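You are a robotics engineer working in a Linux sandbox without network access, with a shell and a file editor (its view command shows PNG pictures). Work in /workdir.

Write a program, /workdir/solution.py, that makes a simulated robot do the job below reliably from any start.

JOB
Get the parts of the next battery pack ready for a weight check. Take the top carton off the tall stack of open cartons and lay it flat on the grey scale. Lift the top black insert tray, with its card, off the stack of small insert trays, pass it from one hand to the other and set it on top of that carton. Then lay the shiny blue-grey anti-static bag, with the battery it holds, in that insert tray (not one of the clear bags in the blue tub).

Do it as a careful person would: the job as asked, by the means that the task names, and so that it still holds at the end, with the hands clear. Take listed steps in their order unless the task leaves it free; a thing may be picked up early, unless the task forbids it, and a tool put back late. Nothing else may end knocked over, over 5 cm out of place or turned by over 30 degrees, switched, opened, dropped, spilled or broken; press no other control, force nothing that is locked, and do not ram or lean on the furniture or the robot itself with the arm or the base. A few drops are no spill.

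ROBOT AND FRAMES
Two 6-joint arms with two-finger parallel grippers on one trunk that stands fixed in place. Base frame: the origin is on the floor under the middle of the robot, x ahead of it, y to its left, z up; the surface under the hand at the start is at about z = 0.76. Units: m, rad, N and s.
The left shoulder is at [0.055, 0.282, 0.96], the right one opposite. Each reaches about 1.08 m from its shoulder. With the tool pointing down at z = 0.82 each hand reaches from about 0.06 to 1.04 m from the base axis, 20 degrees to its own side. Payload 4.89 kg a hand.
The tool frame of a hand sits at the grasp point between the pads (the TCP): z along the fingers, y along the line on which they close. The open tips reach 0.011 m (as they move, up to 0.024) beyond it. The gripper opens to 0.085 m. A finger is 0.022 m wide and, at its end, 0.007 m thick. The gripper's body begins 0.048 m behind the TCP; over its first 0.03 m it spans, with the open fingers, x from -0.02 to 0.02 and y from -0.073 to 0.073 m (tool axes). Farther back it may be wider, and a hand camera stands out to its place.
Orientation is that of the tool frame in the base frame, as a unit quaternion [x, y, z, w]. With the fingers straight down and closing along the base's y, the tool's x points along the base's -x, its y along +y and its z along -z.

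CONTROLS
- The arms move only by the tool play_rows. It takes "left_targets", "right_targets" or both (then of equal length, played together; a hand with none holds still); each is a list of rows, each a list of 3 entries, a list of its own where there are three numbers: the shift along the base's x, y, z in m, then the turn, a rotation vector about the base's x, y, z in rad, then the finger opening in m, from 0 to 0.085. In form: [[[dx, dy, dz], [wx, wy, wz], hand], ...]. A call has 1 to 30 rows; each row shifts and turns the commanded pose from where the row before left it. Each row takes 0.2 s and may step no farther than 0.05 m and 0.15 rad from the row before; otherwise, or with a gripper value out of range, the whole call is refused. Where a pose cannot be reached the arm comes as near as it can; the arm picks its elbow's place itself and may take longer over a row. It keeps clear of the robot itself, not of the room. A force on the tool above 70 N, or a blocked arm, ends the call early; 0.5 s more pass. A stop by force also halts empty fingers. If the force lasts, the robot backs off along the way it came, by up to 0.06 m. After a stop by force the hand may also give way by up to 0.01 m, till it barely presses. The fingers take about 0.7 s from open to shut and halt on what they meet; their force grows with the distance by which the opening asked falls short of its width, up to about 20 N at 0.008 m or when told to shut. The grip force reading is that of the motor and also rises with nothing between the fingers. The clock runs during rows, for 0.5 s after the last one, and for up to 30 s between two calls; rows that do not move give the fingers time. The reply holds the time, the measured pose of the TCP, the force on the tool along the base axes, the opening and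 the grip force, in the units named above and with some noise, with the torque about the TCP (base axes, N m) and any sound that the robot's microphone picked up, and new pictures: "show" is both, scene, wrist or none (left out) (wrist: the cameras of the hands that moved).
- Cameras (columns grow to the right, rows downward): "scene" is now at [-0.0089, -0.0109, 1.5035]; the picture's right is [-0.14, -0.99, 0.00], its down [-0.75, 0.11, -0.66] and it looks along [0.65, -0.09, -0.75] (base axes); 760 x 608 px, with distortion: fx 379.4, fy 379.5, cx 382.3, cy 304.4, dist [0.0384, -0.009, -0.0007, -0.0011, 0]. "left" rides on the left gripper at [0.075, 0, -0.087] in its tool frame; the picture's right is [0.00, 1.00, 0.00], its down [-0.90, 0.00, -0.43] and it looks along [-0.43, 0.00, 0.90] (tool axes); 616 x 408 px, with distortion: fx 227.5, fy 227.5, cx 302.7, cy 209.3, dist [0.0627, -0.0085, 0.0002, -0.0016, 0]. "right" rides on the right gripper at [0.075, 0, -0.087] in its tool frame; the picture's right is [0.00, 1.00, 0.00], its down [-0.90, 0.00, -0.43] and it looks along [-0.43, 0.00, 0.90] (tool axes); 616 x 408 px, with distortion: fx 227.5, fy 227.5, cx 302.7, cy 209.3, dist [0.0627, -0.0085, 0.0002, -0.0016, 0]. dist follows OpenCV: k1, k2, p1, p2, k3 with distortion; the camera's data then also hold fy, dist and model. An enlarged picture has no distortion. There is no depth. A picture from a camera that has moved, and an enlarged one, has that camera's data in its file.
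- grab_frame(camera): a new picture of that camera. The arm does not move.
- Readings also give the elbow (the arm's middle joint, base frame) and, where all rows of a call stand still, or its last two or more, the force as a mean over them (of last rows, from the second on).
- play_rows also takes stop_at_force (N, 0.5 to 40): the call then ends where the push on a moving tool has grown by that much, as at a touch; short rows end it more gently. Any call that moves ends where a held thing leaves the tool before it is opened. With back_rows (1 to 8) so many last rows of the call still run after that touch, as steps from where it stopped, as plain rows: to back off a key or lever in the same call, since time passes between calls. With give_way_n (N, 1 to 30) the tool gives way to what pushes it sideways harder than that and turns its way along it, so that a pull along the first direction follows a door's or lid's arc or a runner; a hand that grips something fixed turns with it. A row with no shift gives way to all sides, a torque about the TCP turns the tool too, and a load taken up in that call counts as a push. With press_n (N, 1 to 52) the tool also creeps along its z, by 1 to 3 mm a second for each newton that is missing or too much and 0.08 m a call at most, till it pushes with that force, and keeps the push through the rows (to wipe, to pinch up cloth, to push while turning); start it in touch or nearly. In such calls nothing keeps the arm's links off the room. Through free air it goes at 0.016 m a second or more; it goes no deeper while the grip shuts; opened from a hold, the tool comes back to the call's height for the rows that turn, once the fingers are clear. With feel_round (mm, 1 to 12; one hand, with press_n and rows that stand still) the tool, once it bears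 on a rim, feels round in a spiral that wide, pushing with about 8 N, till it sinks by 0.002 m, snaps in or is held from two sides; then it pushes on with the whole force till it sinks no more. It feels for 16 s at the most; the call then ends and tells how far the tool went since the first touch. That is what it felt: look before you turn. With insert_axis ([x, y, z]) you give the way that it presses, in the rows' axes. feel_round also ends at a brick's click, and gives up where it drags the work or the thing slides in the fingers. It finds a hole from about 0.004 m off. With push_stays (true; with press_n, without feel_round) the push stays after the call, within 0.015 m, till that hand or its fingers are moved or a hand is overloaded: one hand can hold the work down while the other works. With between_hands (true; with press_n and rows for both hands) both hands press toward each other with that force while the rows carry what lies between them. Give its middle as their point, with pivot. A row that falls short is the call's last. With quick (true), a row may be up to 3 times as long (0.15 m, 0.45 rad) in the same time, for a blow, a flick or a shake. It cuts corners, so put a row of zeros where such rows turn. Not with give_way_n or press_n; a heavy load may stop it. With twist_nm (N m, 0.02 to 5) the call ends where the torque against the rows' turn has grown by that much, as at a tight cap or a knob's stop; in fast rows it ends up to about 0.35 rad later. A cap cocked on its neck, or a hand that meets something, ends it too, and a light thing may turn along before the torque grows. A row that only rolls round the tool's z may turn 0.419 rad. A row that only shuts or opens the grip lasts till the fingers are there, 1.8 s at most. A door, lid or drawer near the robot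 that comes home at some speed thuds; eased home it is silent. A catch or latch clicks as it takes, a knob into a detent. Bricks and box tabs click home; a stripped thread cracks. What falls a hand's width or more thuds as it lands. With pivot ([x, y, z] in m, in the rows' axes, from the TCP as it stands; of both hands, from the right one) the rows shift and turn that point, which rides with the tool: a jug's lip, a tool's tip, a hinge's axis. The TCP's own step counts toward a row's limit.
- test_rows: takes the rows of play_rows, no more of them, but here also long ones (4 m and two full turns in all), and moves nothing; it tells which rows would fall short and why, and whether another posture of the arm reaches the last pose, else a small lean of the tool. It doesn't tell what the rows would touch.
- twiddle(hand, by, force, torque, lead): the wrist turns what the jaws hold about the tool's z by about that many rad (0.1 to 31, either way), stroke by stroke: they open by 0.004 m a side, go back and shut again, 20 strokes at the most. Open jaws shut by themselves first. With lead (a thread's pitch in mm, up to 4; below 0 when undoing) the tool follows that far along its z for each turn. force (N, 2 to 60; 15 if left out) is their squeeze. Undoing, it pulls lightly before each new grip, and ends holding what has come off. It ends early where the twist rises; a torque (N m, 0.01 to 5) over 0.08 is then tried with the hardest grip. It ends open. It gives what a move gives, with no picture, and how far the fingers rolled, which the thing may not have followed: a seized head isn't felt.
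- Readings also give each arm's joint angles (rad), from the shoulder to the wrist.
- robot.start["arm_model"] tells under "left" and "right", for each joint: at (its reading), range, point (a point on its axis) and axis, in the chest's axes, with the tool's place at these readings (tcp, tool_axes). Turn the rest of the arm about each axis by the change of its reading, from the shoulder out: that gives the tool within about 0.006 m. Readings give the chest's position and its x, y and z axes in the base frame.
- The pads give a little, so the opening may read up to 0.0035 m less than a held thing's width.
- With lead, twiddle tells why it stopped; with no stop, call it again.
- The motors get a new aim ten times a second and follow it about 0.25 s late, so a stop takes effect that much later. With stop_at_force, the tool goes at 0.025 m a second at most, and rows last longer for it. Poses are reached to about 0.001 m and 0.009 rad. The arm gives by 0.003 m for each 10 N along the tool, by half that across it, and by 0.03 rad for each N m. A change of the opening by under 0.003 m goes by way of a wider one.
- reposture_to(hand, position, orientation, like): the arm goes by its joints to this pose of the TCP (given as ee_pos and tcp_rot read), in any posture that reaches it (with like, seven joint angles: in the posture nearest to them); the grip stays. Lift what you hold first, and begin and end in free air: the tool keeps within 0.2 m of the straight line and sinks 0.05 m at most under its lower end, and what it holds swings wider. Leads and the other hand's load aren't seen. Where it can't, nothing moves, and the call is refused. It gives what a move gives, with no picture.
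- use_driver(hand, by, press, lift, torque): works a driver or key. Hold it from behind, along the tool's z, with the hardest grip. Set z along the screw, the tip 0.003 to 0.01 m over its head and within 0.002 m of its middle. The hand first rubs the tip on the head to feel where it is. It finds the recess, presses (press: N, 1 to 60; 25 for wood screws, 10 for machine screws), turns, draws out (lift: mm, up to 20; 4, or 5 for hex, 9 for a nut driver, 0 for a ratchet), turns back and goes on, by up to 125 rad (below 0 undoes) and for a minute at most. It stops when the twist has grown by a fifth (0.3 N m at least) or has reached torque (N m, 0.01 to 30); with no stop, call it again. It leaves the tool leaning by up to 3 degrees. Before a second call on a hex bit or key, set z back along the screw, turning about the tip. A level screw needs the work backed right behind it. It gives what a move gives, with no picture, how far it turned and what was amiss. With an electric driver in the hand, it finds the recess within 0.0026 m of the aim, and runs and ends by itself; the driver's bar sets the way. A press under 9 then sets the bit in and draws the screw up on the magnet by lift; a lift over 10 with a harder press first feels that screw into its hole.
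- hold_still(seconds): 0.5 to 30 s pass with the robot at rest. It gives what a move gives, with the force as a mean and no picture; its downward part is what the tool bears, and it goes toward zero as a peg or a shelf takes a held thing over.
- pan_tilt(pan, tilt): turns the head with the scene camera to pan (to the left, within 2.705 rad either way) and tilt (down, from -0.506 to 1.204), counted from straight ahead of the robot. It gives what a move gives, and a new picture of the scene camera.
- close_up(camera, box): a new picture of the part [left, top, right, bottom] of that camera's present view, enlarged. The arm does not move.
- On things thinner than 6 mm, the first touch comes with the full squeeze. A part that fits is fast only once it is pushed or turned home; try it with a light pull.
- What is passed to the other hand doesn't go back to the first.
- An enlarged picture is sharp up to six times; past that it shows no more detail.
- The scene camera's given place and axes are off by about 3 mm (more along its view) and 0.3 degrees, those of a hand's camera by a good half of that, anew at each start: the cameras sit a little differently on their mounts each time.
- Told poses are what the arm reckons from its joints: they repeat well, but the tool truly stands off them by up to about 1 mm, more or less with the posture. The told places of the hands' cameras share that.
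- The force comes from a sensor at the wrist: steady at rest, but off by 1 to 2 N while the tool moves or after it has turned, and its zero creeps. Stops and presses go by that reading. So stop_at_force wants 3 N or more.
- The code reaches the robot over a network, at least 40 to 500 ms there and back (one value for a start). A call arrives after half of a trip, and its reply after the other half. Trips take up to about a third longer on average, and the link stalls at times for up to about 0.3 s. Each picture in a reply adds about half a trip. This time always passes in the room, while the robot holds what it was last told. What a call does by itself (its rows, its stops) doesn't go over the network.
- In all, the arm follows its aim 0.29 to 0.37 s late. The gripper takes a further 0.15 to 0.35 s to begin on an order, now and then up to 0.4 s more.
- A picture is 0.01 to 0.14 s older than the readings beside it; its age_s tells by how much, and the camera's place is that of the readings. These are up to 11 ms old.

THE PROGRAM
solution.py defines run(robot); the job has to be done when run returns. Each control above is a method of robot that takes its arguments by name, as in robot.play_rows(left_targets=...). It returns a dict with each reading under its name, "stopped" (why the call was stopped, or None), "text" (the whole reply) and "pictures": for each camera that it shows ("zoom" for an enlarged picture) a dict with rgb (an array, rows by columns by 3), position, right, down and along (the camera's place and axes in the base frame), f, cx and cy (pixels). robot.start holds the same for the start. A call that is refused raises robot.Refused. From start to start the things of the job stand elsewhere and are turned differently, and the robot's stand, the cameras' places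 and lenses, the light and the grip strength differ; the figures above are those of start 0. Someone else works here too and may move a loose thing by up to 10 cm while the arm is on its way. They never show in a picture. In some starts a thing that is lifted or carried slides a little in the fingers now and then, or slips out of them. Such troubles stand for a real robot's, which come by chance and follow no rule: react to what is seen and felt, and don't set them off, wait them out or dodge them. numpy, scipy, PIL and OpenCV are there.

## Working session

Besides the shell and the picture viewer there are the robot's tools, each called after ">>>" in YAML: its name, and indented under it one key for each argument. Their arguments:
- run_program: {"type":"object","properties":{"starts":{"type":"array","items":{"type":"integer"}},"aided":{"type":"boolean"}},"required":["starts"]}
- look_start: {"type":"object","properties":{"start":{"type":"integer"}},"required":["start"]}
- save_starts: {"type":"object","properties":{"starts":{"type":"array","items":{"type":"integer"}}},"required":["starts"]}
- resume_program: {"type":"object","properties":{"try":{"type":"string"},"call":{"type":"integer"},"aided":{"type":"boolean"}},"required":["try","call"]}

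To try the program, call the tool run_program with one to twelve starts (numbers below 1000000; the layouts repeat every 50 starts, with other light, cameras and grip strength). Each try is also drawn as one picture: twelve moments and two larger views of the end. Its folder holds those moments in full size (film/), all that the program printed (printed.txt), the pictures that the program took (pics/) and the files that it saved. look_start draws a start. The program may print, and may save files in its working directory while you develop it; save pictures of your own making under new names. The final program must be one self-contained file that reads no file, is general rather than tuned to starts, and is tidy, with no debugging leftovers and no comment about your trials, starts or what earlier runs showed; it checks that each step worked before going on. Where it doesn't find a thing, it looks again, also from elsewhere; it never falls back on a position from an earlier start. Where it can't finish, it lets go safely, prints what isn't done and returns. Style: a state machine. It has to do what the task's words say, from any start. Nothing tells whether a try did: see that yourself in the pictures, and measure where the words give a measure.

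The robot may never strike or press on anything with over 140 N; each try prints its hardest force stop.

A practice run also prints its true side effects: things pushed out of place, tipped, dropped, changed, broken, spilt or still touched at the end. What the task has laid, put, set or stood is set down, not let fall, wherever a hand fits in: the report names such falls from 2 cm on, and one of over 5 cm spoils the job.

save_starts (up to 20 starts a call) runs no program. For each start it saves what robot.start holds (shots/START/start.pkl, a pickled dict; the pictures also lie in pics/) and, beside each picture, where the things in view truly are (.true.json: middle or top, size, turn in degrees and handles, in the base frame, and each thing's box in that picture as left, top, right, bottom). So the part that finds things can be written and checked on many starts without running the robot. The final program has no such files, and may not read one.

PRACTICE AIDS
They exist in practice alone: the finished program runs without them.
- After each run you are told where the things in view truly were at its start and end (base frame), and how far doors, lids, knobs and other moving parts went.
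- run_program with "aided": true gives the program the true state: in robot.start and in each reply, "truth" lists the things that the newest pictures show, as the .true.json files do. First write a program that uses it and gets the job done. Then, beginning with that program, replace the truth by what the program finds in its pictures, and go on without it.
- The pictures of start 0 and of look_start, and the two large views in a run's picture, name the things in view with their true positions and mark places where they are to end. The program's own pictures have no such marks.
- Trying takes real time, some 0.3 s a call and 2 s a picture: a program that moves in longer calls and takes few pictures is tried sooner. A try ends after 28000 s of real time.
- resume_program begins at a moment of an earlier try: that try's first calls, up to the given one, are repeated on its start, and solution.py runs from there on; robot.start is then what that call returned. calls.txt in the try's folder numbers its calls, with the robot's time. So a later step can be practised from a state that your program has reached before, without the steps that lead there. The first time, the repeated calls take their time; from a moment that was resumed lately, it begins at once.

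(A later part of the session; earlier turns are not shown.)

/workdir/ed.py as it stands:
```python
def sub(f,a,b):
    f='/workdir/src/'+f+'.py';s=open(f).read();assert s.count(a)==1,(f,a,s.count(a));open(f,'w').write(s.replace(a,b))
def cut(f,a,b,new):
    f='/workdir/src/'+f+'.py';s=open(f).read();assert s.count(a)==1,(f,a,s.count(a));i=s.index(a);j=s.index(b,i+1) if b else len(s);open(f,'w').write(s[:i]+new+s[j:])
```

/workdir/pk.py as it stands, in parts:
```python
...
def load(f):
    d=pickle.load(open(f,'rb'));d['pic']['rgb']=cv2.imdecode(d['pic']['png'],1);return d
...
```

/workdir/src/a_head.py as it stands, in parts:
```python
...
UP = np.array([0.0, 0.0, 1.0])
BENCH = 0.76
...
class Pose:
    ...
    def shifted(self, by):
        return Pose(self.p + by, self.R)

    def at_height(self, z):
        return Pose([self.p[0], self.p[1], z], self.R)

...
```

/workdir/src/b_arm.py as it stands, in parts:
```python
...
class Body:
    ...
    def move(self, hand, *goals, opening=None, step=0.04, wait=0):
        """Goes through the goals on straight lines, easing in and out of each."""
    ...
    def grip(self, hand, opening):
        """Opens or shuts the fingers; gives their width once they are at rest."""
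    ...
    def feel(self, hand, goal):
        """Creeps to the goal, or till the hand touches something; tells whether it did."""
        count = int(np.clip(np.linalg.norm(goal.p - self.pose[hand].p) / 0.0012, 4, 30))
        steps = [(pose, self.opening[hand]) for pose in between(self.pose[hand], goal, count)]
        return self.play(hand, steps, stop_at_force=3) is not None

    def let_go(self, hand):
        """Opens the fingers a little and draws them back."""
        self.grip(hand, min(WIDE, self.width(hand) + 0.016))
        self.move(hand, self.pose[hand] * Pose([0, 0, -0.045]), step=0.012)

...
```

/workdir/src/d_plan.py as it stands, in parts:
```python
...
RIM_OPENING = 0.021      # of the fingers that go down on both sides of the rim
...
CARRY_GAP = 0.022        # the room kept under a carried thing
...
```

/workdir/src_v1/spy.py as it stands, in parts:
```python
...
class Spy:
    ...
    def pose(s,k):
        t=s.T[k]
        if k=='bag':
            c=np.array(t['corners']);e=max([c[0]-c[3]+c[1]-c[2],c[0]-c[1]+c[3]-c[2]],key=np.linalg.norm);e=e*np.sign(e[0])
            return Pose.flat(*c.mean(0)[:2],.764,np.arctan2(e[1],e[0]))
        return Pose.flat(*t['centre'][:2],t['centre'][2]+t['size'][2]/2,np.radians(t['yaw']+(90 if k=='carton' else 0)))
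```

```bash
HEAD_TURNS = ((-0.1, 0.85), (0.3, 0.9), (-0.5, 0.95))
HAND_LOOKOUTS = (("right", (0.45, -0.25, 1.12)), ("left", (0.45, 0.12, 1.15)))
LEVEL = (0.006, 0.006, 0, 0, 0, 0.06)   # the spread of a fit for what lies flat at a known height
SURE = 0.48                             # the score that tells a thing from a likeness in an enlarged picture
MOST_VISITS = 7                         # of any one state
MOST_SETBACKS = 16

GRIP_WIDTHS = {"carton": (0.016, 0.024), "tray": (0.002, 0.009), "bag": (0.0007, 0.005)}
STEPS = {"carton": "lay the top carton on the scale",
         "tray": "pass the top insert tray to the other hand and set it on the carton",
         "bag": "lay the anti-static bag in the insert tray"}


@dataclass
class Load:
    """What a hand holds: the hand's pose in the thing's frame, and its pose when it took the thing."""
    hand: str
    grip: Pose
    taken: Pose


class Job:
    """Each state is a method that does one step, checks it and returns the next state."""

    def __init__(self, robot):
        self.body = Body(robot)
        self.eyes = Eyes(self.body)
        self.troubles = (Setback, robot.Refused)
        self.to_do = list(STEPS)
        self.visits = Counter()
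        self.scale = self.carton = self.tray = self.mouth = None   # their poses as last seen
        self.carton_stack = self.tray_stack = None                 # where the top ones lay, once they are lifted
        self.other_trays = []
        self.load = None
        self.tray_hand = "right"   # the left one from the pass on
        self.bag_hand = None

    def run(self):
        state = self.find_scale
        while state:
            self.visits[state] += 1
            if self.visits[state] > (MOST_SETBACKS if state == self.recover else MOST_VISITS):
                state = self.finish
            try:
                state = state()
            except self.troubles as trouble:
                print("Setback in %s: %s" % (state.__name__, trouble))
                state = self.recover

    # The carton

    def find_scale(self):
        for view in self.search():
            for guess in SCALE_LOOKS.find([view], BENCH_AREA, [BENCH + SCALE[2]], 8)[:2]:
                close = [self.eyes.closer(guess.p)]
                score, scale = best_first(SCALE_LOOKS.fit(close, guess.turned(k * np.pi / 2 * UP), LEVEL)
                                          for k in range(4))[0]
                if score > SURE:
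                    self.scale = scale
                    return self.lay_carton if self.load else self.find_carton
        raise Setback("the scale is nowhere to be seen")

    def find_carton(self):
        tall = BENCH + 6 * CARTON[2]
        for view in self.search():
            for guess in CARTON_LOOKS.find([view], BENCH_AREA, tall + np.arange(0, 0.21, 0.04), 10):
                if guess.p[2] > tall:
                    score, carton = CARTON_LOOKS.fit([self.eyes.closer(guess.p)], guess, (0.005, 0.005, 0.03, 0, 0, 0.05))
                    if score > SURE:
                        self.carton = carton
                        return self.take_carton
        raise Setback("the tall stack of cartons is nowhere to be seen")

    def take_carton(self):
        body, arm = self.body, self.body.arm["left"]
        self.bring("left", carton_view(self.carton), flip=-1, clear=1.12)
        heights = self.carton.p[2] + np.array([-0.02, 0.0, 0.02])
        found = CARTON_LOOKS.find([self.eyes.hand("left")], (self.carton.p, 0.22), heights, 6)
        if not found:
            raise Setback("the hand's camera doesn't show the top carton")
        carton, expected, self.carton = found[0], self.carton, found[0]
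        if self.carton_stack and carton.p[2] < self.carton_stack.p[2] - CARTON[2] / 2:
            return self.check_carton
        if carton.apart(expected) > 0.04:
            return self.take_carton

        away = carton.R @ OFF_THE_STACK
        grips = [grip for grip in map(carton_grip, SKEWS)
                 if arm.follows([body.pose["left"], carton * grip, (carton * grip).turned(-0.12 * UP)], -1)]
        grip = self.plan_carton(carton, grips, [carton, carton.shifted(away)])[0]
        hold = (carton * grip).shifted(0.001 * UP)
        body.move("left", hold.shifted(carton.R @ [-0.05, 0.02, 0.07]))
        score, seen = CARTON_LOOKS.fit([self.eyes.hand("left")], carton, LEVEL)
        if score < 0.25 or seen.at(grip.p) @ [1, 0, 0] - hold.p[0] > 0.008 or seen.apart(carton) > 0.012:
            raise Setback("the carton has been moved")
        body.move("left", hold.shifted(carton.R @ [-0.05, 0.02, 0.0]), opening=0.045, step=0.025, wait=2)
        body.move("left", hold, step=0.012)
        self.seize("left", grip)
        self.carton_stack = self.carton_stack or carton
        body.move("left", hold.shifted(away[2] * UP), step=0.01)
        self.check_load()
        body.move("left", hold.shifted(away), step=0.03)
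        return self.lay_carton

    def lay_carton(self):
        body, load = self.body, self.load
        sloped = self.plan_carton(self.carton_stack, [load.grip])[2]
        body.move("left", sloped.shifted(0.06 * UP), step=0.03)
        found = SCALE_LOOKS.find([self.eyes.hand("left")], (self.scale.p, 0.15), [self.scale.p[2]])
        self.check_load()
        if found and found[0].apart(self.scale) < 0.025:
            self.scale = Pose(found[0].p, self.scale.R)
        elif found or self.visits[self.lay_carton] == 1:
            raise Setback("the hand's camera doesn't show the scale where the head saw it")

        held, hand = self.held(), body.measured("left")
        score, seen = CARTON_LOOKS.fit([self.eyes.head_on(held.p)], held, (0.008, 0.008, 0, 0, 0, 0.08), 0.008)
        if score > CARTON_LOOKS.good:
            load.grip = held.turned(held.step_to(seen)[1], hand.at([0, 0, 0.015])).inverse() * hand
        _, seat, sloped, lowered = self.plan_carton(self.carton_stack, [load.grip])
        body.move("left", sloped.shifted(0.04 * UP), step=0.025)
        body.move("left", sloped, step=0.012)
        self.load = None
        body.play("left", [(sloped * Pose([0, 0, (tip_reach(CARTON[2]) - tip_reach(opening)) / 2]), opening)
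                           for opening in np.linspace(0.028, WIDE, 8)])
        back = lowered.shifted(-0.035 * (seat * load.grip).R[:, 2])
        body.move("left", lowered, back, step=0.009)
        body.move("left", back.shifted(0.10 * UP))
        return self.check_carton

    def check_carton(self):
        height = self.scale.p[2] + CARTON[2]
        for view in self.views_of(self.scale, "left", at_once=True):
            for guess in CARTON_LOOKS.find([view], (self.scale.p, 0.2), [height])[:1]:
                carton = CARTON_LOOKS.fit([view], guess, (0.002, 0.002, 0.01, 0.04, 0.04, 0.02), 0.003)[1]
                inside = -box_distance(self.scale.local(carton.p), *SCALE[:2])
                if abs(carton.p[2] - height) < 0.006 and carton.tilt < 0.07 and inside > 0.015:
                    self.carton = carton.levelled().at_height(height)
                    self.to_do.remove("carton")
                    return self.find_tray
        raise Setback("the carton doesn't lie flat on the scale")

    # The insert tray

    def find_tray(self):
        for guess in self.tray_guesses():
            for _ in range(3):
                view = self.look_down(self.tray_hand, guess)
                trays = find_trays([view], (guess.p, 0.22), tilt=0.15) if view else []
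                tray = max(filter(self.is_our_tray, trays), key=lambda pose: pose.p[2], default=None)
                if tray is None:
                    break
                if tray.apart(guess) < 0.025 and abs(np.sin(tray.yaw - guess.yaw)) < 0.3:
                    self.tray = tray.levelled() if tray.tilt < 0.04 else tray
                    if not self.tray_stack:
                        self.other_trays = [self.tray.shifted(-TRAY[2] * UP)] + [t for t in trays if t is not tray]
                    return self.take_tray
                guess = tray
        raise Setback("the top insert tray is nowhere to be seen")

    def take_tray(self):
        hand, arm = self.tray_hand, self.body.arm[self.tray_hand]
        goals = tray_seats(self.carton, UP) if hand == "left" else self.meeting_way()[1:]
        self.pinch_rim(hand, self.tray.both_ways(arm.homeward), goals)
        self.tray_stack = self.tray_stack or self.tray
        lifted = self.held().levelled().at_height(self.tray.at(footprint(TRAY))[:, 2].max() + CARRY_GAP)
        self.body.move(hand, lifted * self.load.grip, step=0.008)
        self.sight_held_tray()
        return self.set_tray if hand == "left" else self.pass_tray

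    def pass_tray(self):
        body = self.body
        self.follow_carton(self.eyes.head_on(self.carton.p))
        front, meeting = self.meeting_way()
        self.carry(TRAY, *([front] if self.held().p[0] > front.p[0] + 0.03 else []), meeting)
        self.level_tray(meeting)
        self.bring("left", (meeting.turned(np.pi * UP) * rim_grip(1)).shifted(meeting.R @ [-0.03, 0.03, 0.07]))
        seen = find_trays([self.eyes.hand("left")], (meeting.p, 0.09), tilt=0.15)
        tray = self.sight_held_tray().turned(np.pi * self.held().R[:, 2])
        if not seen:
            raise Setback("the left hand's camera doesn't show the tray and its card")
        if np.linalg.norm(seen[0].p - tray.p) > 0.006:
            tray = seen[0].both_ways(tray.R[:, 0])[0]

        self.pinch_rim("left", [tray], tray_seats(self.carton, UP))
        body.grip("right", RIM_OPENING)
        self.check_load()
        self.tray_hand = "left"
        body.move("right", body.pose["right"] * Pose([0, 0, -0.03]), step=0.01)
        body.move("right", body.pose["right"] * Pose([0.06, 0, -0.05]))
        return self.set_tray

    def set_tray(self):
        body = self.body
        body.park("right")
        self.follow_carton(self.eyes.head_on(self.carton.p))
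        seat = self.choose_seat(tray_seats(self.carton, self.sight_held_tray().R[:, 0]))
        self.carry(TRAY, seat)
        self.level_tray(seat.shifted(CARRY_GAP * UP))
        if self.follow_carton(self.eyes.latest[1]):
            return self.set_tray
        body.feel("left", seat.shifted(0.0015 * UP) * self.load.grip)
        self.tray, self.load = seat, None
        body.let_go("left")
        return self.check_tray

    def check_tray(self):
        for view in self.views_of(self.carton, "left"):
            for tray in find_trays([view], (self.carton.p, 0.1), tilt=0.1)[:1]:
                self.tray = tray.levelled()
                off = np.abs(self.carton.local(tray.p) - TRAY[2] * UP)
                if (off > [0.03, 0.02, 0.006]).any() or tray.tilt > 0.08 or abs(np.sin(tray.yaw - self.carton.yaw)) > 0.3:
                    raise Setback("the tray doesn't sit squarely on the carton")
                self.to_do.remove("tray")
                return self.find_bag
        raise Setback("the tray isn't on the carton")

    # The bag

    def find_bag(self):
        for view in self.search():
            guess = self.see_mouth(view, BENCH_AREA)
            hands = [hand for hand in reversed(HANDS) if guess and self.reaches_tray(hand, guess)]
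            for hand in hands:
                bag = guess * Pose([MOUTH_SPOT - BAG[0] / 2, 0, 0])
                close = self.look_down(hand, bag, 0.18)
                mouth = close and self.see_mouth(close, (bag.p, 0.2))
                if mouth:
                    self.mouth, self.bag_hand = mouth, hand
                    return self.take_bag
        raise Setback("the anti-static bag is nowhere to be seen")

    def take_bag(self):
        body, hand, mouth = self.body, self.bag_hand, self.mouth
        grip = mouth_grip(body.arm[hand], mouth, self.tray)
        if grip is None:
            raise Setback("the bag's mouth is out of the %s hand's reach" % hand)
        body.travel(hand, (mouth * grip).shifted(0.035 * UP), clear=mouth.p[2] + 0.09)
        seen = self.see_mouth(self.eyes.hand(hand), (mouth.p, 0.2), toward=mouth.R[:, 0])
        if seen is None or seen.apart(mouth) > 0.008:
            raise Setback("the bag has been moved")
        body.move(hand, (mouth * grip).shifted(0.025 * UP), opening=MOUTH_OPENING, wait=2)
        body.move(hand, (mouth * grip).shifted(0.005 * UP), step=0.01)
        if not body.feel(hand, (mouth * grip).shifted(-0.008 * UP)):
            raise Setback("the fingers found nothing firm under the bag")
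        self.seize(hand, grip)
        body.move(hand, (mouth * grip).shifted(0.012 * UP), step=0.006)
        self.check_load()
        body.move(hand, *(pose * grip for pose in peeled(mouth)), step=0.012)
        self.check_load()
        return self.lay_bag

    def lay_bag(self):
        body, hand, grip = self.body, self.load.hand, self.load.grip
        for tray in find_trays([self.eyes.head_on(self.tray.p)], (self.tray.p, 0.16)):
            if tray.apart(self.tray) > 0.04 and self.is_our_tray(tray, height_matters=False):
                self.tray = tray.at_height(self.tray.p[2])
        self.carry(HANGING_BAG, peeled(self.choose_seat(mouth_seats(self.tray, self.held().R[:, 0])))[-1])
        score, tray = best_first(TRAY_LOOKS.fit([view], way, LEVEL) for view in [self.eyes.hand(hand)]
                                 for way in self.tray.both_ways(UP))[0]
        self.check_load()
        if score < 0.2:
            raise Setback("the hand's camera doesn't show the tray under the bag")
        self.tray = tray
        seat = mouth_seats(tray, self.held().R[:, 0])[0]
        body.move(hand, *(pose * grip for pose in peeled(seat)[::-1] + [seat]), step=0.012)
        self.load = None
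        body.grip(hand, 0.04)
        body.move(hand, (seat * grip).shifted(0.05 * UP), step=0.012)
        return self.check_bag

    def check_bag(self):
        for view in self.views_of(self.tray, self.bag_hand):
            found = find_bag(view, (self.tray.p, 0.2), self.tray.p[2] - TRAY_DEPTH / 2)
            if found:
                if box_distance(self.tray.local(found[1]), *TRAY[:2]).max() > 0.006:
                    raise Setback("the bag hangs over the tray's rim")
                self.to_do.remove("bag")
                return self.finish
        raise Setback("the bag isn't in the tray")

    # After a setback, and at the end

    def recover(self):
        """Frees the empty hands and goes on from whatever is still held."""
        body, thing = self.body, self.to_do[0]
        body.rest()
        if self.load and not self.holding():
            if thing == "tray":
                self.tray = self.held().shifted(-CARRY_GAP * UP)
            self.load = None
        for hand in self.free_hands():
            if not body.parked(hand):
                body.let_go(hand)
        if not self.load:
            return {"carton": self.find_scale if not self.carton_stack else self.find_carton,
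                    "tray": self.find_tray, "bag": self.find_bag}[thing]
        body.park(self.free_hands()[0])
        if thing == "carton":
            body.move("left", self.load.taken.shifted(self.carton_stack.R @ OFF_THE_STACK), step=0.03)
            return self.find_scale
        if thing == "tray":
            self.tray_hand = self.load.hand
            return self.set_tray if self.tray_hand == "left" else self.pass_tray
        self.carry(HANGING_BAG, self.mouth)
        return self.lay_bag

    def finish(self):
        """Puts back what is still held, takes the hands clear and tells what isn't done."""
        for step in [self.put_back] + [lambda hand=hand: self.body.park(hand) for hand in HANDS]:
            try:
                step()
            except self.troubles as trouble:
                print("Setback in finish: %s" % trouble)
        print("Not done: %s." % "; ".join(STEPS[thing] for thing in self.to_do) if self.to_do else "The job is done.")

    # Looking

    def search(self):
        """Views of the bench from one place after another: the head's first, then those of the empty hands."""
        for hand in self.free_hands():
            self.body.park(hand)
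        for pan, tilt in HEAD_TURNS:
            yield self.eyes.head(pan, tilt)
            for hand in self.free_hands():
                self.body.park(hand)
        for hand, place in () if self.load else HAND_LOOKOUTS:
            self.bring(hand, tool(place, -UP, heading(np.pi / 2)))
            yield self.eyes.hand(hand)

    def look_down(self, hand, thing, height=0.2):
        """The hand's view of a thing from above; None out of reach."""
        pose = view_from_above(self.body.arm[hand], thing, height)
        if pose is None:
            return None
        self.bring(hand, pose)
        return self.eyes.hand(hand)

    def views_of(self, thing, first, at_once=False):
        """Views of a thing by one hand and then the other; at once means from where the first one is."""
        if at_once:
            yield self.eyes.hand(first)
        for hand in sorted(HANDS, key=lambda hand: hand != first):
            view = self.look_down(hand, thing)
            if view:
                yield view

    def tray_guesses(self):
        """Places to look for the tray: where it was last, then wherever a card shows."""
        if self.tray:
            yield self.tray
        for view in self.search():
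            cards = CARD_LOOKS.find([view], BENCH_AREA, CARD_HEIGHTS, 10)
            for card in sorted(cards, key=self.tray.apart if self.tray else lambda card: -card.p[2])[:3]:
                yield card

    def is_our_tray(self, tray, height_matters=True):
        """Till it is lifted that is the one on a stack, and later the one that wasn't there before."""
        if not self.tray_stack:
            return tray.p[2] > BENCH + 1.5 * TRAY[2]
        return not any(tray.apart(other) < 0.035 and (not height_matters or tray.p[2] < other.p[2] + TRAY[2] / 2)
                       for other in self.other_trays)

    def sight_held_tray(self):
        """Sees how the tray has slid in the fingers, and gives its pose."""
        load = self.load
        views = [self.eyes.hand(load.hand)]
        self.check_load()
        hand, held = self.body.measured(load.hand), self.held()
        guesses = held.both_ways(UP) + (hand * rim_grip(np.sign(load.grip.p[1])).inverse()).both_ways(UP)
        fits = [TRAY_LOOKS.fit(views, guess, (0.0015, 0, 0.001, 0, 0.07, 0), 0.004, hand * Pose([0, 0, 0.02]))
                for guess in guesses]
        load.grip = best_first(fits)[0][1].both_ways(held.R[:, 0])[0].inverse() * hand
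        return self.held()

    def follow_carton(self, view):
        """Takes note if the view shows the carton elsewhere than it was; tells whether it does."""
        for carton in CARTON_LOOKS.find([view], (self.carton.p, 0.22), [self.carton.p[2]])[:1]:
            if carton.apart(self.carton) > 0.018 and np.cos(carton.yaw - self.carton.yaw) > 0:
                self.scale = carton * self.carton.inverse() * self.scale
                self.carton = carton
                return True
        return False

    def see_mouth(self, view, area, toward=None):
        """The spot at which to pinch the bag, on what bears it and with x out of the mouth; or None."""
        found = find_bag(view, area, BENCH + BAG[2])
        floor = found and self.floor_at(found[0].p)
        if found and floor > BENCH:
            found = find_bag(view, area, floor + BAG[2])
        if not found:
            return None
        bag, edge = found
        if toward is None:
            bag = max(bag.both_ways(UP), key=lambda way: mouth_shine(view, way, edge))
        else:
            bag = bag.both_ways(toward)[0]
        local = bag.local(edge)
        end = np.median(local[(local[:, 0] > 0) & (np.abs(local[:, 1]) < 0.015), 0])
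        mouth = bag * Pose([end - MOUTH_SPOT, 0, 0])
        return mouth.at_height(self.floor_at(mouth.p))

    # Holding and carrying

    def free_hands(self):
        return [hand for hand in HANDS if not self.load or hand != self.load.hand]

    def things(self):
        """What is known to lie where the tray and the bag are carried, as (pose, size)."""
        flap = self.carton * Pose([(CARTON[0] + FLAP[0]) / 2, 0, 0])
        trays = self.other_trays + ([] if "tray" in self.to_do else [self.tray])
        return [(self.scale, SCALE), (self.carton, CARTON), (flap, FLAP)] + [(tray, TRAY) for tray in trays]

    def floor_at(self, point):
        """The height of what a fingertip meets at the point."""
        return floor_under(point, [(pose.shifted(-TRAY_DEPTH * UP) if size is TRAY else pose, size)
                                   for pose, size in self.things()])

    def bring(self, hand, pose, **way):
        """Takes an open hand to the pose, with the other one out of its way unless it holds something."""
        for other in self.free_hands():
            if other != hand:
                self.body.park(other)
        self.body.travel(hand, pose, opening=WIDE, **way)

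    def holding(self):
        least, most = GRIP_WIDTHS[self.to_do[0]]
        return least < self.body.width(self.load.hand) < most

    def held(self):
        return self.body.measured(self.load.hand) * self.load.grip.inverse()

    def seize(self, hand, grip):
        """Shuts the fingers and makes sure by their width that they hold the thing whose turn it is."""
        least, most = GRIP_WIDTHS[self.to_do[0]]
        if not least < self.body.grip(hand, 0.0) < most:
            raise Setback("the %s hand got no proper hold of the %s" % (hand, self.to_do[0]))
        self.load = Load(hand, grip, self.body.pose[hand])

    def check_load(self):
        if not self.holding():
            raise Setback("the %s has slipped out of the fingers" % self.to_do[0])

    def plan_carton(self, stack, grips, before=()):
        """The best of the carton's plans that the robot agrees with, from where the hand is through the poses before."""
        for grip, seat, sloped, lowered in carton_plans(self.body.arm["left"], self.scale, stack, grips)[:40]:
            back = lowered.shifted(-0.035 * (seat * grip).R[:, 2])
            if self.body.can_go("left", *(pose * grip for pose in before), sloped.shifted(0.06 * UP), sloped, lowered, back):
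                return grip, seat, sloped, lowered
        raise Setback("the left hand has no way to lay the carton on the scale")

    def meeting_way(self):
        return meeting_way(self.body.arm.values(), self.tray_stack or self.tray, self.carton, self.things())

    def pinch_rim(self, hand, trays, goals):
        """Pinches the tray's rim, at another spot after each miss."""
        body = self.body
        pinches = rim_pinches(body.arm[hand], trays, goals, self.things())
        if not pinches:
            raise Setback("the %s hand has no way to pinch the tray" % hand)
        pose, grip = pinches[self.visits[hand] // 2 % len(pinches)]
        self.visits[hand] += 1
        body.travel(hand, pose * Pose([0, 0, -0.035]), opening=RIM_OPENING, clear=pose.p[2] + 0.06)
        body.move(hand, pose * Pose([0, 0, -0.015]), step=0.01)
        if body.feel(hand, pose):
            if np.linalg.norm(body.pose[hand].p - pose.p) > 0.003:
                raise Setback("a finger has met something beside the rim")
            body.move(hand, body.pose[hand] * Pose([0, 0, -0.001]))
        self.seize(hand, grip)
        self.visits[hand] = 0

    def level_tray(self, goal):
        """Brings the held tray to the level goal, making up for any slide in the fingers."""
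        for _ in range(3):
            tilt = self.sight_held_tray().tilt
            self.body.move(self.load.hand, goal * self.load.grip, step=0.01)
            if tilt < 0.05:
                return

    def carry(self, size, *goals):
        """Takes the held thing through the goals, low over whatever lies on the way."""
        way = [pose * self.load.grip for pose in low_way([self.held().levelled(), *goals], size, self.things())]
        self.body.move(self.load.hand, way[0], step=0.01)
        self.body.sweep(self.load.hand, way[1:])
        self.check_load()

    def choose_seat(self, seats):
        """The first of the held thing's seats that its hand gets to."""
        hand = self.load.hand
        for seat in seats:
            way = [(seat * self.load.grip).at_height(self.body.pose[hand].p[2]), seat * self.load.grip]
            if self.body.arm[hand].follows([self.body.pose[hand]] + way) and self.body.can_go(hand, *way):
                return seat
        raise Setback("the %s hand can't bring the %s to its place" % (hand, self.to_do[0]))

    def reaches_tray(self, hand, mouth):
        return mouth_grip(self.body.arm[hand], mouth, self.tray) is not None


def run(robot):
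    Job(robot).run()
E
cat > src/spy.py <<'E'


# ---- development harness (never part of the final program)
import pickle, builtins, traceback
def log(*a):
    with open('log.txt','a') as f: builtins.print(*a,file=f)
def fmt(p):return 'None' if p is None else '(%.4f %.4f %.4f y%.1f t%.1f)'%(*p.p,np.degrees(p.yaw),np.degrees(p.tilt))
class Spy:
    def __init__(s,r):
        s.r=r;s.start=r.start;s.Refused=r.Refused;s.n=0;s.T={};s.note(r.start);s.tag='';s.k=0;s.job=None
    def note(s,rep):
        new={}
        for t in rep.get('truth') or []:
            k={'battery carton':'carton','check scale':'scale','insert tray':'tray','front filled anti-static bag':'bag'}.get(t['name'])
            if k and k not in new:new[k]=t
        for k,t in new.items():
            d=lambda t:(t['centre'],t.get('yaw'),t.get('tilt'))
            if k not in s.T or d(s.T[k])!=d(t):log('      TRUE',k,*d(t))
            s.T[k]=t
    def __getattr__(s,name):
        def call(**kw):
            s.n+=1;rep=getattr(s.r,name)(**kw)
            if name in('play_rows','reposture_to'):
                h=kw.get('hand') or ('left' if 'left_targets' in kw else 'right')
                log(s.n,rep['clock'],h[0]+'*'*(name!='play_rows'),rep[h+'_ee_pos'],'F',rep[h+'_wrist_force'],'w',rep[h+'_grip_width'],'STOP '+rep['stopped'][:90] if rep['stopped'] else '')
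            if name=='test_rows' and 'every row' not in rep['text']:log('   test',rep['text'][:150])
            s.note(rep)
            for c,p in (rep.get('pictures') or {}).items():
                q=dict(p);q['png']=cv2.imencode('.png',q.pop('rgb'))[1]
                s.k+=1;j=s.job;log('   pic',s.k,c)
                pickle.dump(dict(pic=q,truth=rep.get('truth'),rep={k:v for k,v in j.body.reading.items() if k not in('pictures','truth','text')},cam=kw.get('camera',c),mounts=j.eyes.mounts,
                    known={k:(v.p,v.R) for k,v in dict(vars(j),held=j.load and j.held()).items() if isinstance(v,Pose)}),open('%02d_%s_%s.pkl'%(s.k,s.tag,c),'wb'))
            return rep
        return call
def run(robot):
    r=Spy(robot);depth=[0]
    names={id(v):k[:-6] for k,v in globals().items() if isinstance(v,Looks)}
    _fit,_find,_trays=Looks.fit,Looks.find,find_trays
    def fit(self,*a,**k):
        s,p=_fit(self,*a,**k);p.score=s
        if not depth[0]:log('      fit',names[id(self)],'%.2f'%s,fmt(p) if self is not FINGER_LOOKS else (a[1].local(p.p)*1000).round(1))
        return s,p
    def nested(f,label):
        def g(*a,**k):
            depth[0]+=1
            try:res=f(*a,**k)
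            finally:depth[0]-=1
            if not depth[0]:log('      find',label or names[id(a[0])],*['%.2f %s'%(p.score,fmt(p)) for p in res[:3]])
            return res
        return g
    Looks.fit=fit;Looks.find=nested(_find,None);globals()['find_trays']=nested(_trays,'TRAYS')
    _mouth=Job.see_mouth
    def see_mouth(self,*a,**k):
        m=_mouth(self,*a,**k);log('      mouth',fmt(m));return m
    Job.see_mouth=see_mouth
    def state(n):
        f=getattr(Job,n)
        def g(self):
            r.tag=n;log('==',n,'call',r.n)
            try:return f(self)
            except Exception as e:log('SETBACK',type(e).__name__,str(e)[:150]);raise
        g.__name__=n;setattr(Job,n,g)
    for n in 'find_scale find_carton take_carton lay_carton check_carton find_tray take_tray pass_tray set_tray check_tray find_bag take_bag lay_bag check_bag recover finish'.split():state(n)
    r.job=Job(r)
    if 'mischief' in globals():mischief(r,r.job)
    try:r.job.run()
    except Exception:log(traceback.format_exc());print('CRASH',traceback.format_exc()[-400:])
E
cat > mk.sh <<'E'
#!/bin/sh
cd /workdir/src && cat a_head.py b_arm.py c_eye.py d_plan.py e_job.py "$@" > ../solution.py && cd .. && python3 -c "import solution" && wc -l solution.py
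E
chmod +x mk.sh; ./mk.sh spy.py; python3 -m pyflakes solution.py 2>&1 | head
```

```text
1391 solution.py
python3.13: No module named pyflakes
```

>>> run_program:
  starts: [9,12]
  aided: true

```text
start 9: the program ran to its end; ended at 229 s after 123 calls; force stops 0; side effects: none; picture: runs/020_start9/film.png
truly, at the start (base frame, m): battery carton middle [0.76, 0.202, 0.954], turned -90.0 degrees; check scale middle [0.445, -0.109, 0.769], turned 153.0 degrees; insert tray middle [0.877, -0.207, 0.807], turned -94.0 degrees; front filled anti-static bag middle [0.716, -0.069, 0.764]; insert top [0.877, -0.205, 0.803], turned -94.0 degrees; battery carton middle [0.79, 0.225, 0.934], turned -88.0 degrees; battery carton middle [0.785, 0.209, 0.913], turned -90.0 degrees; battery carton middle [0.788, 0.22, 0.893], turned -97.0 degrees; battery carton middle [0.792, 0.224, 0.872], turned -101.0 degrees; battery carton middle [0.787, 0.23, 0.852], turned -105.0 degrees; tuck tongue middle [0.884, 0.202, 0.95], turned to 75.4 degrees (shut -20.0, open 90.0)
truly, at the end (base frame, m): battery carton middle [0.445, -0.109, 0.788], turned -94.0 degrees; check scale middle [0.445, -0.109, 0.769], turned 153.0 degrees; insert tray middle [0.444, -0.109, 0.805], turned 175.0 degrees; front filled anti-static bag middle [0.436, -0.101, 0.809]; insert top [0.446, -0.109, 0.801], turned 175.0 degrees; warranty card middle [0.463, -0.119, 0.801], its own corners [[0.495, -0.156, 0.801], [0.503, -0.093, 0.801], [0.432, -0.083, 0.801], [0.423, -0.146, 0.801]], 100% lying open; adhesive strip middle [0.51, -0.105, 0.801], its own corners [[0.523, -0.076, 0.801], [0.493, -0.078, 0.801], [0.497, -0.134, 0.801], [0.527, -0.132, 0.801]],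 100% lying open; dust flap middle [0.557, -0.064, 0.789], turned to 89.3 degrees (shut 0.0, open 150.0); check scale tare button middle [0.427, -0.03, 0.779], slid to -0.0 (shut 0.0, open 0.002); carton lid middle [0.554, -0.117, 0.78], turned to 82.3 degrees (shut 0.0, open 175.0); dust flap middle [0.549, -0.169, 0.789], turned to 77.3 degrees (shut 0.0, open 150.0); tuck tongue middle [0.568, -0.118, 0.784], turned to 75.4 degrees (shut -20.0, open 90.0); adhesive strip middle [0.741, -0.242, 0.762], its own corners [[0.713, -0.226, 0.762], [0.712, -0.256, 0.762], [0.768, -0.258, 0.762], [0.769, -0.228, 0.762]], 100% lying open; insert tray middle [0.753, -0.215, 0.767], turned -98.0 degrees; adhesive strip middle [0.762, -0.188, 0.762], its own corners [[0.732, -0.178, 0.762], [0.737, -0.208, 0.762], [0.792, -0.198, 0.762], [0.787, -0.169, 0.762]], 100% lying open; warranty card middle [0.756, -0.208, 0.763], its own corners [[0.783, -0.168, 0.763], [0.72, -0.176, 0.763], [0.73, -0.248, 0.763], [0.793, -0.239, 0.763]], 100% lying open
truly, parts that move: tuck tongue turns from -20 (shut) to 90 (open) degrees: 75.4 at the start, 75.4 to 75.4 on the way, 75.4 at the end; dust flap turns from 0 (shut) to 150 (open) degrees: 89.3 at the start, 89.3 to 89.3 on the way, 89.3 at the end; carton lid turns from 0 (shut) to 175 (open) degrees: 81.9 at the start, 81.9 to 81.9 on the way, 81.9 at the end; dust flap turns from 0 (shut) to 150 (open) degrees: 77 at the start, 77 to 77 on the way, 77 at the end; carton lid turns from 0 (shut) to 175 (open) degrees: 80.4 at the start, 80.4 to 80.4 on the way, 80.4 at the end; carton lid turns from 0 (shut) to 175 (open) degrees: 81.9 at the start, 81.9 to 82.3 on the way, 82.3 at the end; dust flap turns from 0 (shut) to 150 (open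) degrees: 89.3 at the start, 89.3 to 89.3 on the way, 89.3 at the end; check scale tare button slides from 0 (shut) to 2 (open) mm: -0 at the start, -0 to -0 on the way, -0 at the end
CRASH r.job.run()
        ~~~~~~~~~^^
  File "solution.py", line 868, in run
    state = state()
  File "solution.py", line 1384, in g
    try:return f(self)
               ~^^^^^^
  File "solution.py", line 1133, in finish
    for step in [self.put_back] + [lambda hand=hand: self.body.park(hand) for hand in HANDS]:
                 ^^^^^^^^^^^^^
AttributeError: 'Job' object has no attribute 'put_back'

start 12: the program ran to its end; ended at 219 s after 121 calls; force stops 0; side effects: none; picture: runs/020_start12/film.png
truly, at the start (base frame, m): battery carton middle [0.76, 0.302, 0.954], turned -90.0 degrees; check scale middle [0.328, -0.307, 0.769], turned -39.0 degrees; insert tray middle [0.877, -0.107, 0.807], turned -94.0 degrees; front filled anti-static bag middle [0.716, 0.031, 0.764]; insert top [0.877, -0.105, 0.803], turned -94.0 degrees; battery carton middle [0.79, 0.325, 0.934], turned -88.0 degrees; battery carton middle [0.785, 0.309, 0.913], turned -90.0 degrees; battery carton middle [0.788, 0.32, 0.893], turned -97.0 degrees; battery carton middle [0.792, 0.324, 0.872], turned -101.0 degrees; battery carton middle [0.788, 0.33, 0.852], turned -105.0 degrees; tuck tongue middle [0.884, 0.302, 0.95], turned to 75.4 degrees (shut -20.0, open 90.0); battery carton middle [0.814, 0.337, 0.831], turned -106.0 degrees
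truly, at the end (base frame, m): battery carton middle [0.332, -0.306, 0.788], turned -122.0 degrees; check scale middle [0.328, -0.307, 0.769], turned -39.0 degrees; insert tray middle [0.329, -0.303, 0.805], turned 147.0 degrees; front filled anti-static bag middle [0.325, -0.298, 0.807]; insert top [0.33, -0.304, 0.801], turned 147.0 degrees; warranty card middle [0.326, -0.315, 0.801], its own corners [[0.339, -0.361, 0.801], [0.374, -0.307, 0.801], [0.313, -0.268, 0.801], [0.278, -0.322, 0.801]], 100% lying open; adhesive strip middle [0.378, -0.323, 0.801], its own corners [[0.401, -0.302, 0.801], [0.373, -0.291, 0.801], [0.354, -0.344, 0.801], [0.382, -0.354, 0.801]], 100% lying open; check scale tare button middle [0.33, -0.388, 0.779], slid to -0.0 (shut 0.0, open 0.002); dust flap middle [0.396, -0.407, 0.789], turned to 77.3 degrees (shut 0.0, open 150.0); carton lid middle [0.425, -0.364, 0.78], turned to 82.1 degrees (shut 0.0, open 175.0); dust flap middle [0.452, -0.318, 0.789], turned to 89.3 degrees (shut 0.0, open 150.0); tuck tongue middle [0.437, -0.371, 0.784], turned to 75.4 degrees (shut -20.0, open 90.0); warranty card middle [0.56, -0.48, 0.76], its own corners [[0.521, -0.451, 0.76], [0.527, -0.515, 0.76], [0.599, -0.509, 0.76], [0.593, -0.445, 0.76]], 100% lying open; adhesive strip middle [0.555, -0.55, 0.76], its own corners [[0.529, -0.532, 0.76], [0.525, -0.562, 0.76], [0.581, -0.568, 0.76], [0.584, -0.538, 0.76]], 100% lying open; adhesive strip middle [0.56, -0.595, 0.76], its own corners [[0.531, -0.582, 0.76], [0.533, -0.612, 0.76], [0.589, -0.608, 0.76], [0.587, -0.578, 0.76]], 100% lying open; phone battery middle [0.762, -0.389, 0.821], turned 142.0 degrees
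truly, parts that move: tuck tongue turns from -20 (shut) to 90 (open) degrees: 75.4 at the start, 75.4 to 75.4 on the way, 75.4 at the end; dust flap turns from 0 (shut) to 150 (open) degrees: 89.3 at the start, 89.3 to 89.3 on the way, 89.3 at the end; carton lid turns from 0 (shut) to 175 (open) degrees: 81.9 at the start, 81.9 to 82.1 on the way, 82.1 at the end; dust flap turns from 0 (shut) to 150 (open) degrees: 77.2 at the start, 77.2 to 77.2 on the way, 77.2 at the end; dust flap turns from 0 (shut) to 150 (open) degrees: 77 at the start, 77 to 77 on the way, 77 at the end; dust flap turns from 0 (shut) to 150 (open) degrees: 89.3 at the start, 89.3 to 95 on the way, 95 at the end; dust flap turns from 0 (shut) to 150 (open) degrees: 89.3 at the start, 89.3 to 89.3 on the way, 89.3 at the end; dust flap turns from 0 (shut) to 150 (open) degrees: 77.2 at the start, 77.2 to 77.2 on the way, 77.2 at the end
CRASH r.job.run()
        ~~~~~~~~~^^
  File "solution.py", line 868, in run
    state = state()
  File "solution.py", line 1384, in g
    try:return f(self)
               ~^^^^^^
  File "solution.py", line 1133, in finish
    for step in [self.put_back] + [lambda hand=hand: self.body.park(hand) for hand in HANDS]:
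                 ^^^^^^^^^^^^^
AttributeError: 'Job' object has no attribute 'put_back'
```

```bash
cd /workdir && python3 - <<'E'
from ed import *
sub('e_job','''    def reaches_tray(self''','''    def put_back(self):
        """Sets a held thing down where it was taken."""
        if self.load:
            body, hand, taken = self.body, self.load.hand, self.load.taken
            height = max(body.pose[hand].p[2], taken.p[2] + 0.02, BENCH + 0.12)
            body.move(hand, body.pose[hand].at_height(height), taken.at_height(height), taken.shifted(0.004 * UP), step=0.02)
            if not body.feel(hand, taken.shifted(-0.001 * UP)) and self.load.in_the_air:
                body.feel(hand, taken.shifted(-CARRY_GAP * UP))
            self.load = None
            body.let_go(hand)

    def reaches_tray(self''')
sub('e_job','''            body.move(hand, body.pose[hand].at_height(height), taken.at_height(height), taken.shifted(0.004 * UP), step=0.02)
            if not body.feel(hand, taken.shifted(-0.001 * UP)) and self.load.in_the_air:
                body.feel(hand, taken.shifted(-CARRY_GAP * UP))
''','''            body.move(hand, body.pose[hand].at_height(height), taken.at_height(height), taken.shifted(0.01 * UP), step=0.02)
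            body.feel(hand, taken)
''')
sub('e_job','''        body.grip("right", RIM_OPENING)
''','''        self.load.taken = self.load.taken.shifted(-CARRY_GAP * UP)
        body.grip("right", RIM_OPENING)
''')
E
./mk.sh spy.py; grep -v "   pic" runs/020_start12/log.txt | cut -c1-150 | sed 's/ F \[[^]]*\]//'
```

```text
1402 solution.py
      TRUE carton [0.76, 0.302, 0.954] -90.0 0
      TRUE scale [0.328, -0.307, 0.769] -39.0 0
      TRUE tray [0.877, -0.107, 0.807] -94.0 0
      TRUE bag [0.716, 0.031, 0.764] None None
== find_scale call 0
1 2.9 l [0.4997, 0.4196, 1.4702] w 0.0851 
2 5.9 r [0.4998, -0.4197, 1.4704] w 0.0851 
      find SCALE 0.63 (0.3281 -0.3115 0.7780 y-39.0 t0.0) 0.39 (0.5996 -0.7575 0.7780 y-179.0 t0.0) 0.36 (1.1485 -0.2382 0.7780 y82.0 t0.0)
      fit SCALE 0.63 (0.3266 -0.3117 0.7780 y-38.8 t0.0)
      fit SCALE 0.29 (0.3336 -0.3111 0.7780 y51.4 t0.0)
      fit SCALE 0.57 (0.3266 -0.3112 0.7780 y141.1 t0.0)
      fit SCALE 0.29 (0.3336 -0.3111 0.7780 y-128.6 t0.0)
== find_carton call 4
      find CARTON 0.65 (0.7657 -0.7065 0.8264 y-10.1 t0.0) 0.61 (0.7676 0.2997 0.9596 y-1.6 t0.0) 0.44 (0.5474 -0.6367 0.8708 y-6.9 t0.0)
      fit CARTON 0.67 (0.7666 0.2972 0.9594 y-0.5 t0.0)
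== take_carton call 6
7 14.8 l* [0.6053, 0.342, 1.12] w 0.0851 
9 17.9 l [0.6054, 0.3422, 1.0487] w 0.0851 
      fit FINGER 0.64 [0.8 0.4 2.5]
      find CARTON 0.60 (0.7606 0.3026 0.9642 y-0.3 t0.0) 0.38 (0.6287 0.2884 0.9175 y-176.8 t0.0)
13 22.1 l [0.612, 0.3801, 1.025] w 0.0851 
      fit FINGER 0.60 [1.2 0.3 2.7]
      fit CARTON 0.40 (0.7606 0.3021 0.9642 y-0.4 t0.0)
16 25.6 l [0.6114, 0.3803, 0.9543] w 0.0451 
17 27.8 l [0.6617, 0.3601, 0.9541] w 0.0451 
18 29.7 l [0.6617, 0.3601, 0.954] w 0.0204 
19 31.1 l [0.6616, 0.3601, 0.9541] w 0.0204 
20 32.8 l [0.6615, 0.3599, 0.9743] w 0.0204 
      TRUE carton [0.76, 0.302, 0.974] -90.0 0
21 35.4 l [0.591, 0.1905, 0.9745] w 0.0204 
      TRUE carton [0.689, 0.133, 0.974] -90.0 0
== lay_carton call 21
23 40.3 l [0.2753, -0.2165, 0.9003] w 0.0204 
      TRUE carton [0.329, -0.314, 0.872] -123.0 15
      find SCALE 0.47 (0.3279 -0.3063 0.7780 y-38.8 t0.0)
      fit CARTON 0.64 (0.3301 -0.3221 0.8801 y-30.6 t15.2)
29 44.4 l [0.2775, -0.2104, 0.8805] w 0.0204 
      TRUE carton [0.33, -0.308, 0.852] -123.0 15
30 46.4 l [0.2774, -0.2105, 0.8402] w 0.0204 
      TRUE carton [0.33, -0.308, 0.812] -123.0 15
31 49.3 l [0.278, -0.2171, 0.8391] w 0.0851 
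      TRUE carton [0.332, -0.305, 0.797] -122.0 6
32 52.9 l [0.2738, -0.1913, 0.8105] w 0.0851 
      TRUE carton [0.332, -0.306, 0.788] -122.0 0
33 54.7 l [0.2738, -0.1908, 0.9102] w 0.0851 
== check_carton call 33
      fit FINGER 0.56 [ 1.1 -0.6  2.4]
      find CARTON 0.61 (0.3315 -0.3060 0.7984 y-32.3 t0.0)
      fit CARTON 0.61 (0.3313 -0.3055 0.7987 y-32.3 t0.5)
== find_tray call 35
36 59.6 l [0.48, 0.15, 1.0998] w 0.0851 
37 63.8 l* [0.4996, 0.4202, 1.4702] w 0.0851 
39 66.1 l [0.5004, 0.42, 1.47] w 0.0851 
      find CARD 0.86 (0.5472 -0.4762 0.7762 y4.9 t0.0) 0.83 (0.8725 -0.1079 0.8129 y86.0 t0.0) 0.81 (0.7405 -0.1121 0.7787 y96.5 t0.0)
41 72.3 r [0.8604, -0.0879, 0.9342] w 0.0851 
      fit FINGER 0.60 [-0.4 -5.1  0.8]
      find TRAYS 0.70 (0.7548 -0.1139 0.7741 y-97.7 t0.2) 0.54 (0.8778 -0.1052 0.8158 y-94.4 t1.5)
== take_tray call 43
44 76.3 r [0.8286, -0.1614, 0.8668] w 0.0213 
45 78.1 r [0.8282, -0.1609, 0.8466] w 0.0213 
46 81.3 r [0.8284, -0.1608, 0.8324] w 0.0213 
47 83.0 r [0.8284, -0.1616, 0.8324] w 0.0048 
      TRUE tray [0.879, -0.107, 0.807] -94.0 0
48 84.4 r [0.8284, -0.1616, 0.8323] w 0.0048 
49 86.2 r [0.8286, -0.1615, 0.854] w 0.0048 
      TRUE tray [0.879, -0.107, 0.829] -95.0 0
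      fit TRAY 0.16 (0.8783 -0.1071 0.8350 y-94.5 t1.4)
      fit TRAY 0.15 (0.8781 -0.1105 0.8397 y85.5 t2.4)
      fit TRAY 0.16 (0.8783 -0.1071 0.8350 y-94.5 t1.4)
      fit TRAY 0.15 (0.8781 -0.1105 0.8397 y85.5 t2.4)
== pass_tray call 51
      find CARTON 0.53 (0.3314 -0.3103 0.7984 y-32.2 t0.0)
54 90.1 r [0.8294, -0.1623, 0.8567] w 0.0048 
      TRUE tray [0.88, -0.107, 0.833] -95.0 1
55 94.3 r [0.5454, -0.1571, 0.8144] w 0.0048 
      TRUE tray [0.599, -0.105, 0.79] -97.0 1
      TRUE tray [0.599, -0.104, 0.79] -97.0 1
      fit TRAY 0.32 (0.5979 -0.1045 0.7978 y-97.1 t1.1)
      fit TRAY 0.32 (0.5974 -0.1083 0.7980 y82.9 t1.4)
      fit TRAY 0.32 (0.5974 -0.1083 0.7981 y82.9 t1.4)
      fit TRAY 0.32 (0.5979 -0.1045 0.7979 y-97.1 t1.1)
58 96.7 r [0.5463, -0.1528, 0.8144] w 0.0048 
      TRUE tray [0.599, -0.101, 0.789] -97.0 1
59 101.9 l [0.5932, -0.0136, 0.8812] w 0.0851 
      TRUE tray [0.599, -0.101, 0.789] -97.0 0
      fit FINGER 0.73 [0.5 0.  3.1]
      find TRAYS 0.55 (0.5997 -0.0977 0.7949 y-97.1 t0.6)
      fit TRAY 0.30 (0.5985 -0.1008 0.7955 y-97.1 t0.9)
      fit TRAY 0.30 (0.5981 -0.1044 0.7962 y82.9 t0.3)
      fit TRAY 0.30 (0.5985 -0.1007 0.7957 y-97.1 t0.8)
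      fit TRAY 0.30 (0.5981 -0.1044 0.7962 y82.9 t0.4)
64 107.3 l [0.5619, -0.0318, 0.846] w 0.0213 
65 108.8 l [0.5622, -0.032, 0.826] w 0.0213 
66 112.0 l [0.5619, -0.0319, 0.8119] w 0.0213 
67 114.0 l [0.5618, -0.0318, 0.8119] w 0.0048 
68 115.4 l [0.5618, -0.0318, 0.8119] w 0.0048 
69 117.2 r [0.5462, -0.1527, 0.8144] w 0.0207 
70 118.9 r [0.5458, -0.1529, 0.8444] w 0.0207 
71 120.5 r [0.5389, -0.2124, 0.8948] w 0.0207 
== set_tray call 71
72 125.2 r [0.4998, -0.4189, 1.4708] w 0.0851 
      TRUE tray [0.599, -0.101, 0.789] -97.0 1
      find CARTON 0.75 (0.3314 -0.3106 0.7984 y-32.3 t0.0)
      fit TRAY 0.27 (0.5994 -0.0972 0.7947 y-97.2 t0.2)
      fit TRAY 0.27 (0.5989 -0.1011 0.7942 y82.8 t0.4)
      fit TRAY 0.27 (0.5994 -0.0972 0.7947 y-97.2 t0.2)
      fit TRAY 0.27 (0.5989 -0.1011 0.7942 y82.8 t0.4)
   test left hand would fall short: row 1, 2 (row 1: the arm would meet the other arm; short by 0.013 m and 0.035 rad; no clear posture reaches the la
79 129.4 l [0.562, -0.0317, 0.8136] w 0.0048 
      TRUE tray [0.599, -0.101, 0.791] -97.0 1
80 134.7 l [0.4058, -0.2987, 0.8521] w 0.0048 
      TRUE tray [0.327, -0.303, 0.829] 147.0 0
      TRUE tray [0.328, -0.303, 0.829] 147.0 0
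      fit TRAY 0.16 (0.3270 -0.3019 0.8328 y-32.6 t1.4)
      fit TRAY 0.18 (0.3303 -0.3041 0.8329 y147.4 t1.4)
      fit TRAY 0.18 (0.3304 -0.3041 0.8331 y147.4 t1.3)
      fit TRAY 0.16 (0.3270 -0.3019 0.8330 y-32.6 t1.3)
83 137.1 l [0.4071, -0.2991, 0.8536] w 0.0048 
      TRUE tray [0.328, -0.303, 0.832] 147.0 2
      find CARTON
84 141.3 l [0.4076, -0.2994, 0.8329] w 0.0048 
      TRUE tray [0.329, -0.303, 0.811] 147.0 2
85 143.1 l [0.4076, -0.2995, 0.8329] w 0.0207 
      TRUE tray [0.329, -0.303, 0.805] 147.0 0
86 145.0 l [0.4084, -0.2994, 0.8774] w 0.0207 
== check_tray call 86
87 146.8 l [0.4085, -0.2997, 0.9718] w 0.0851 
88 151.3 l* [0.3522, -0.3187, 0.97] w 0.0851 
90 154.4 l [0.3532, -0.3189, 0.9114] w 0.0851 
      fit FINGER 0.70 [0.4 0.2 2.4]
      find TRAYS 0.55 (0.3303 -0.3039 0.8118 y147.3 t0.6)
== find_bag call 92
93 162.4 l [0.4998, 0.42, 1.4705] w 0.0851 
      mouth (0.6682 0.0218 0.7600 y-176.9 t0.0)
95 168.9 r [0.7498, 0.027, 0.8549] w 0.0851 
      fit FINGER 0.61 [ 1.1 -4.2  1. ]
      mouth (0.6642 0.0254 0.7600 y-174.9 t0.0)
== take_bag call 97
98 172.0 r [0.6647, 0.0266, 0.8212] w 0.0851 
      fit FINGER 0.64 [ 1. -5.  1.]
      mouth (0.6669 0.0257 0.7600 y-175.0 t0.0)
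101 174.7 r [0.6645, 0.0263, 0.8114] w 0.0501 
102 176.4 r [0.6647, 0.0262, 0.7908] w 0.0501 
103 179.0 r [0.6645, 0.0264, 0.7821] w 0.0501 STOP stopped in row 10 (right hand): the force on the tool changed by as much as was a
      TRUE bag [0.716, 0.031, 0.763] None None
105 186.3 r [0.6659, 0.0264, 0.7851] w 0.0048 
      TRUE bag [0.715, 0.031, 0.768] None None
106 187.6 r [0.6659, 0.0264, 0.7851] w 0.0048 
107 190.0 r [0.6646, 0.0256, 0.7964] w 0.0017 
      TRUE bag [0.713, 0.03, 0.77] None None
108 194.0 r [0.6892, 0.0272, 0.8941] w 0.0017 
      TRUE bag [0.727, 0.035, 0.844] None None
== lay_bag call 108
      TRUE bag [0.727, 0.036, 0.844] None None
      find TRAYS
112 197.5 r [0.689, 0.0274, 0.9084] w 0.0017 
      TRUE bag [0.727, 0.036, 0.858] None None
113 203.9 r [0.3083, -0.2894, 0.9453] w 0.0017 
      TRUE bag [0.341, -0.304, 0.893] None None
      fit TRAY 0.53 (0.3272 -0.3021 0.8118 y147.2 t0.0)
      fit TRAY 0.52 (0.3243 -0.3002 0.8118 y-32.7 t0.0)
116 209.6 r [0.2845, -0.2735, 0.8294] w 0.0017 
      TRUE bag [0.325, -0.296, 0.808] None None
117 211.8 r [0.2844, -0.2735, 0.8295] w 0.0403 
      TRUE bag [0.324, -0.298, 0.806] None None
118 214.0 r [0.2842, -0.2737, 0.8789] w 0.0403 
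      TRUE bag [0.325, -0.298, 0.807] None None
== check_bag call 118
119 217.4 r [0.3495, -0.316, 0.9244] w 0.0851 
      fit FINGER 0.70 [ 1.2 -5.6  1.6]
== finish call 121
SETBACK AttributeError 'Job' object has no attribute 'put_back'
Traceback (most recent call last):
  File "solution.py", line 1390, in run
    try:r.job.run()
        ~~~~~~~~~^^
  File "solution.py", line 868, in run
    state = state()
  File "solution.py", line 1384, in g
    try:return f(self)
               ~^^^^^^
  File "solution.py", line 1133, in finish
    for step in [self.put_back] + [lambda hand=hand: self.body.park(hand) for hand in HANDS]:
                 ^^^^^^^^^^^^^
AttributeError: 'Job' object has no attribute 'put_back'
```

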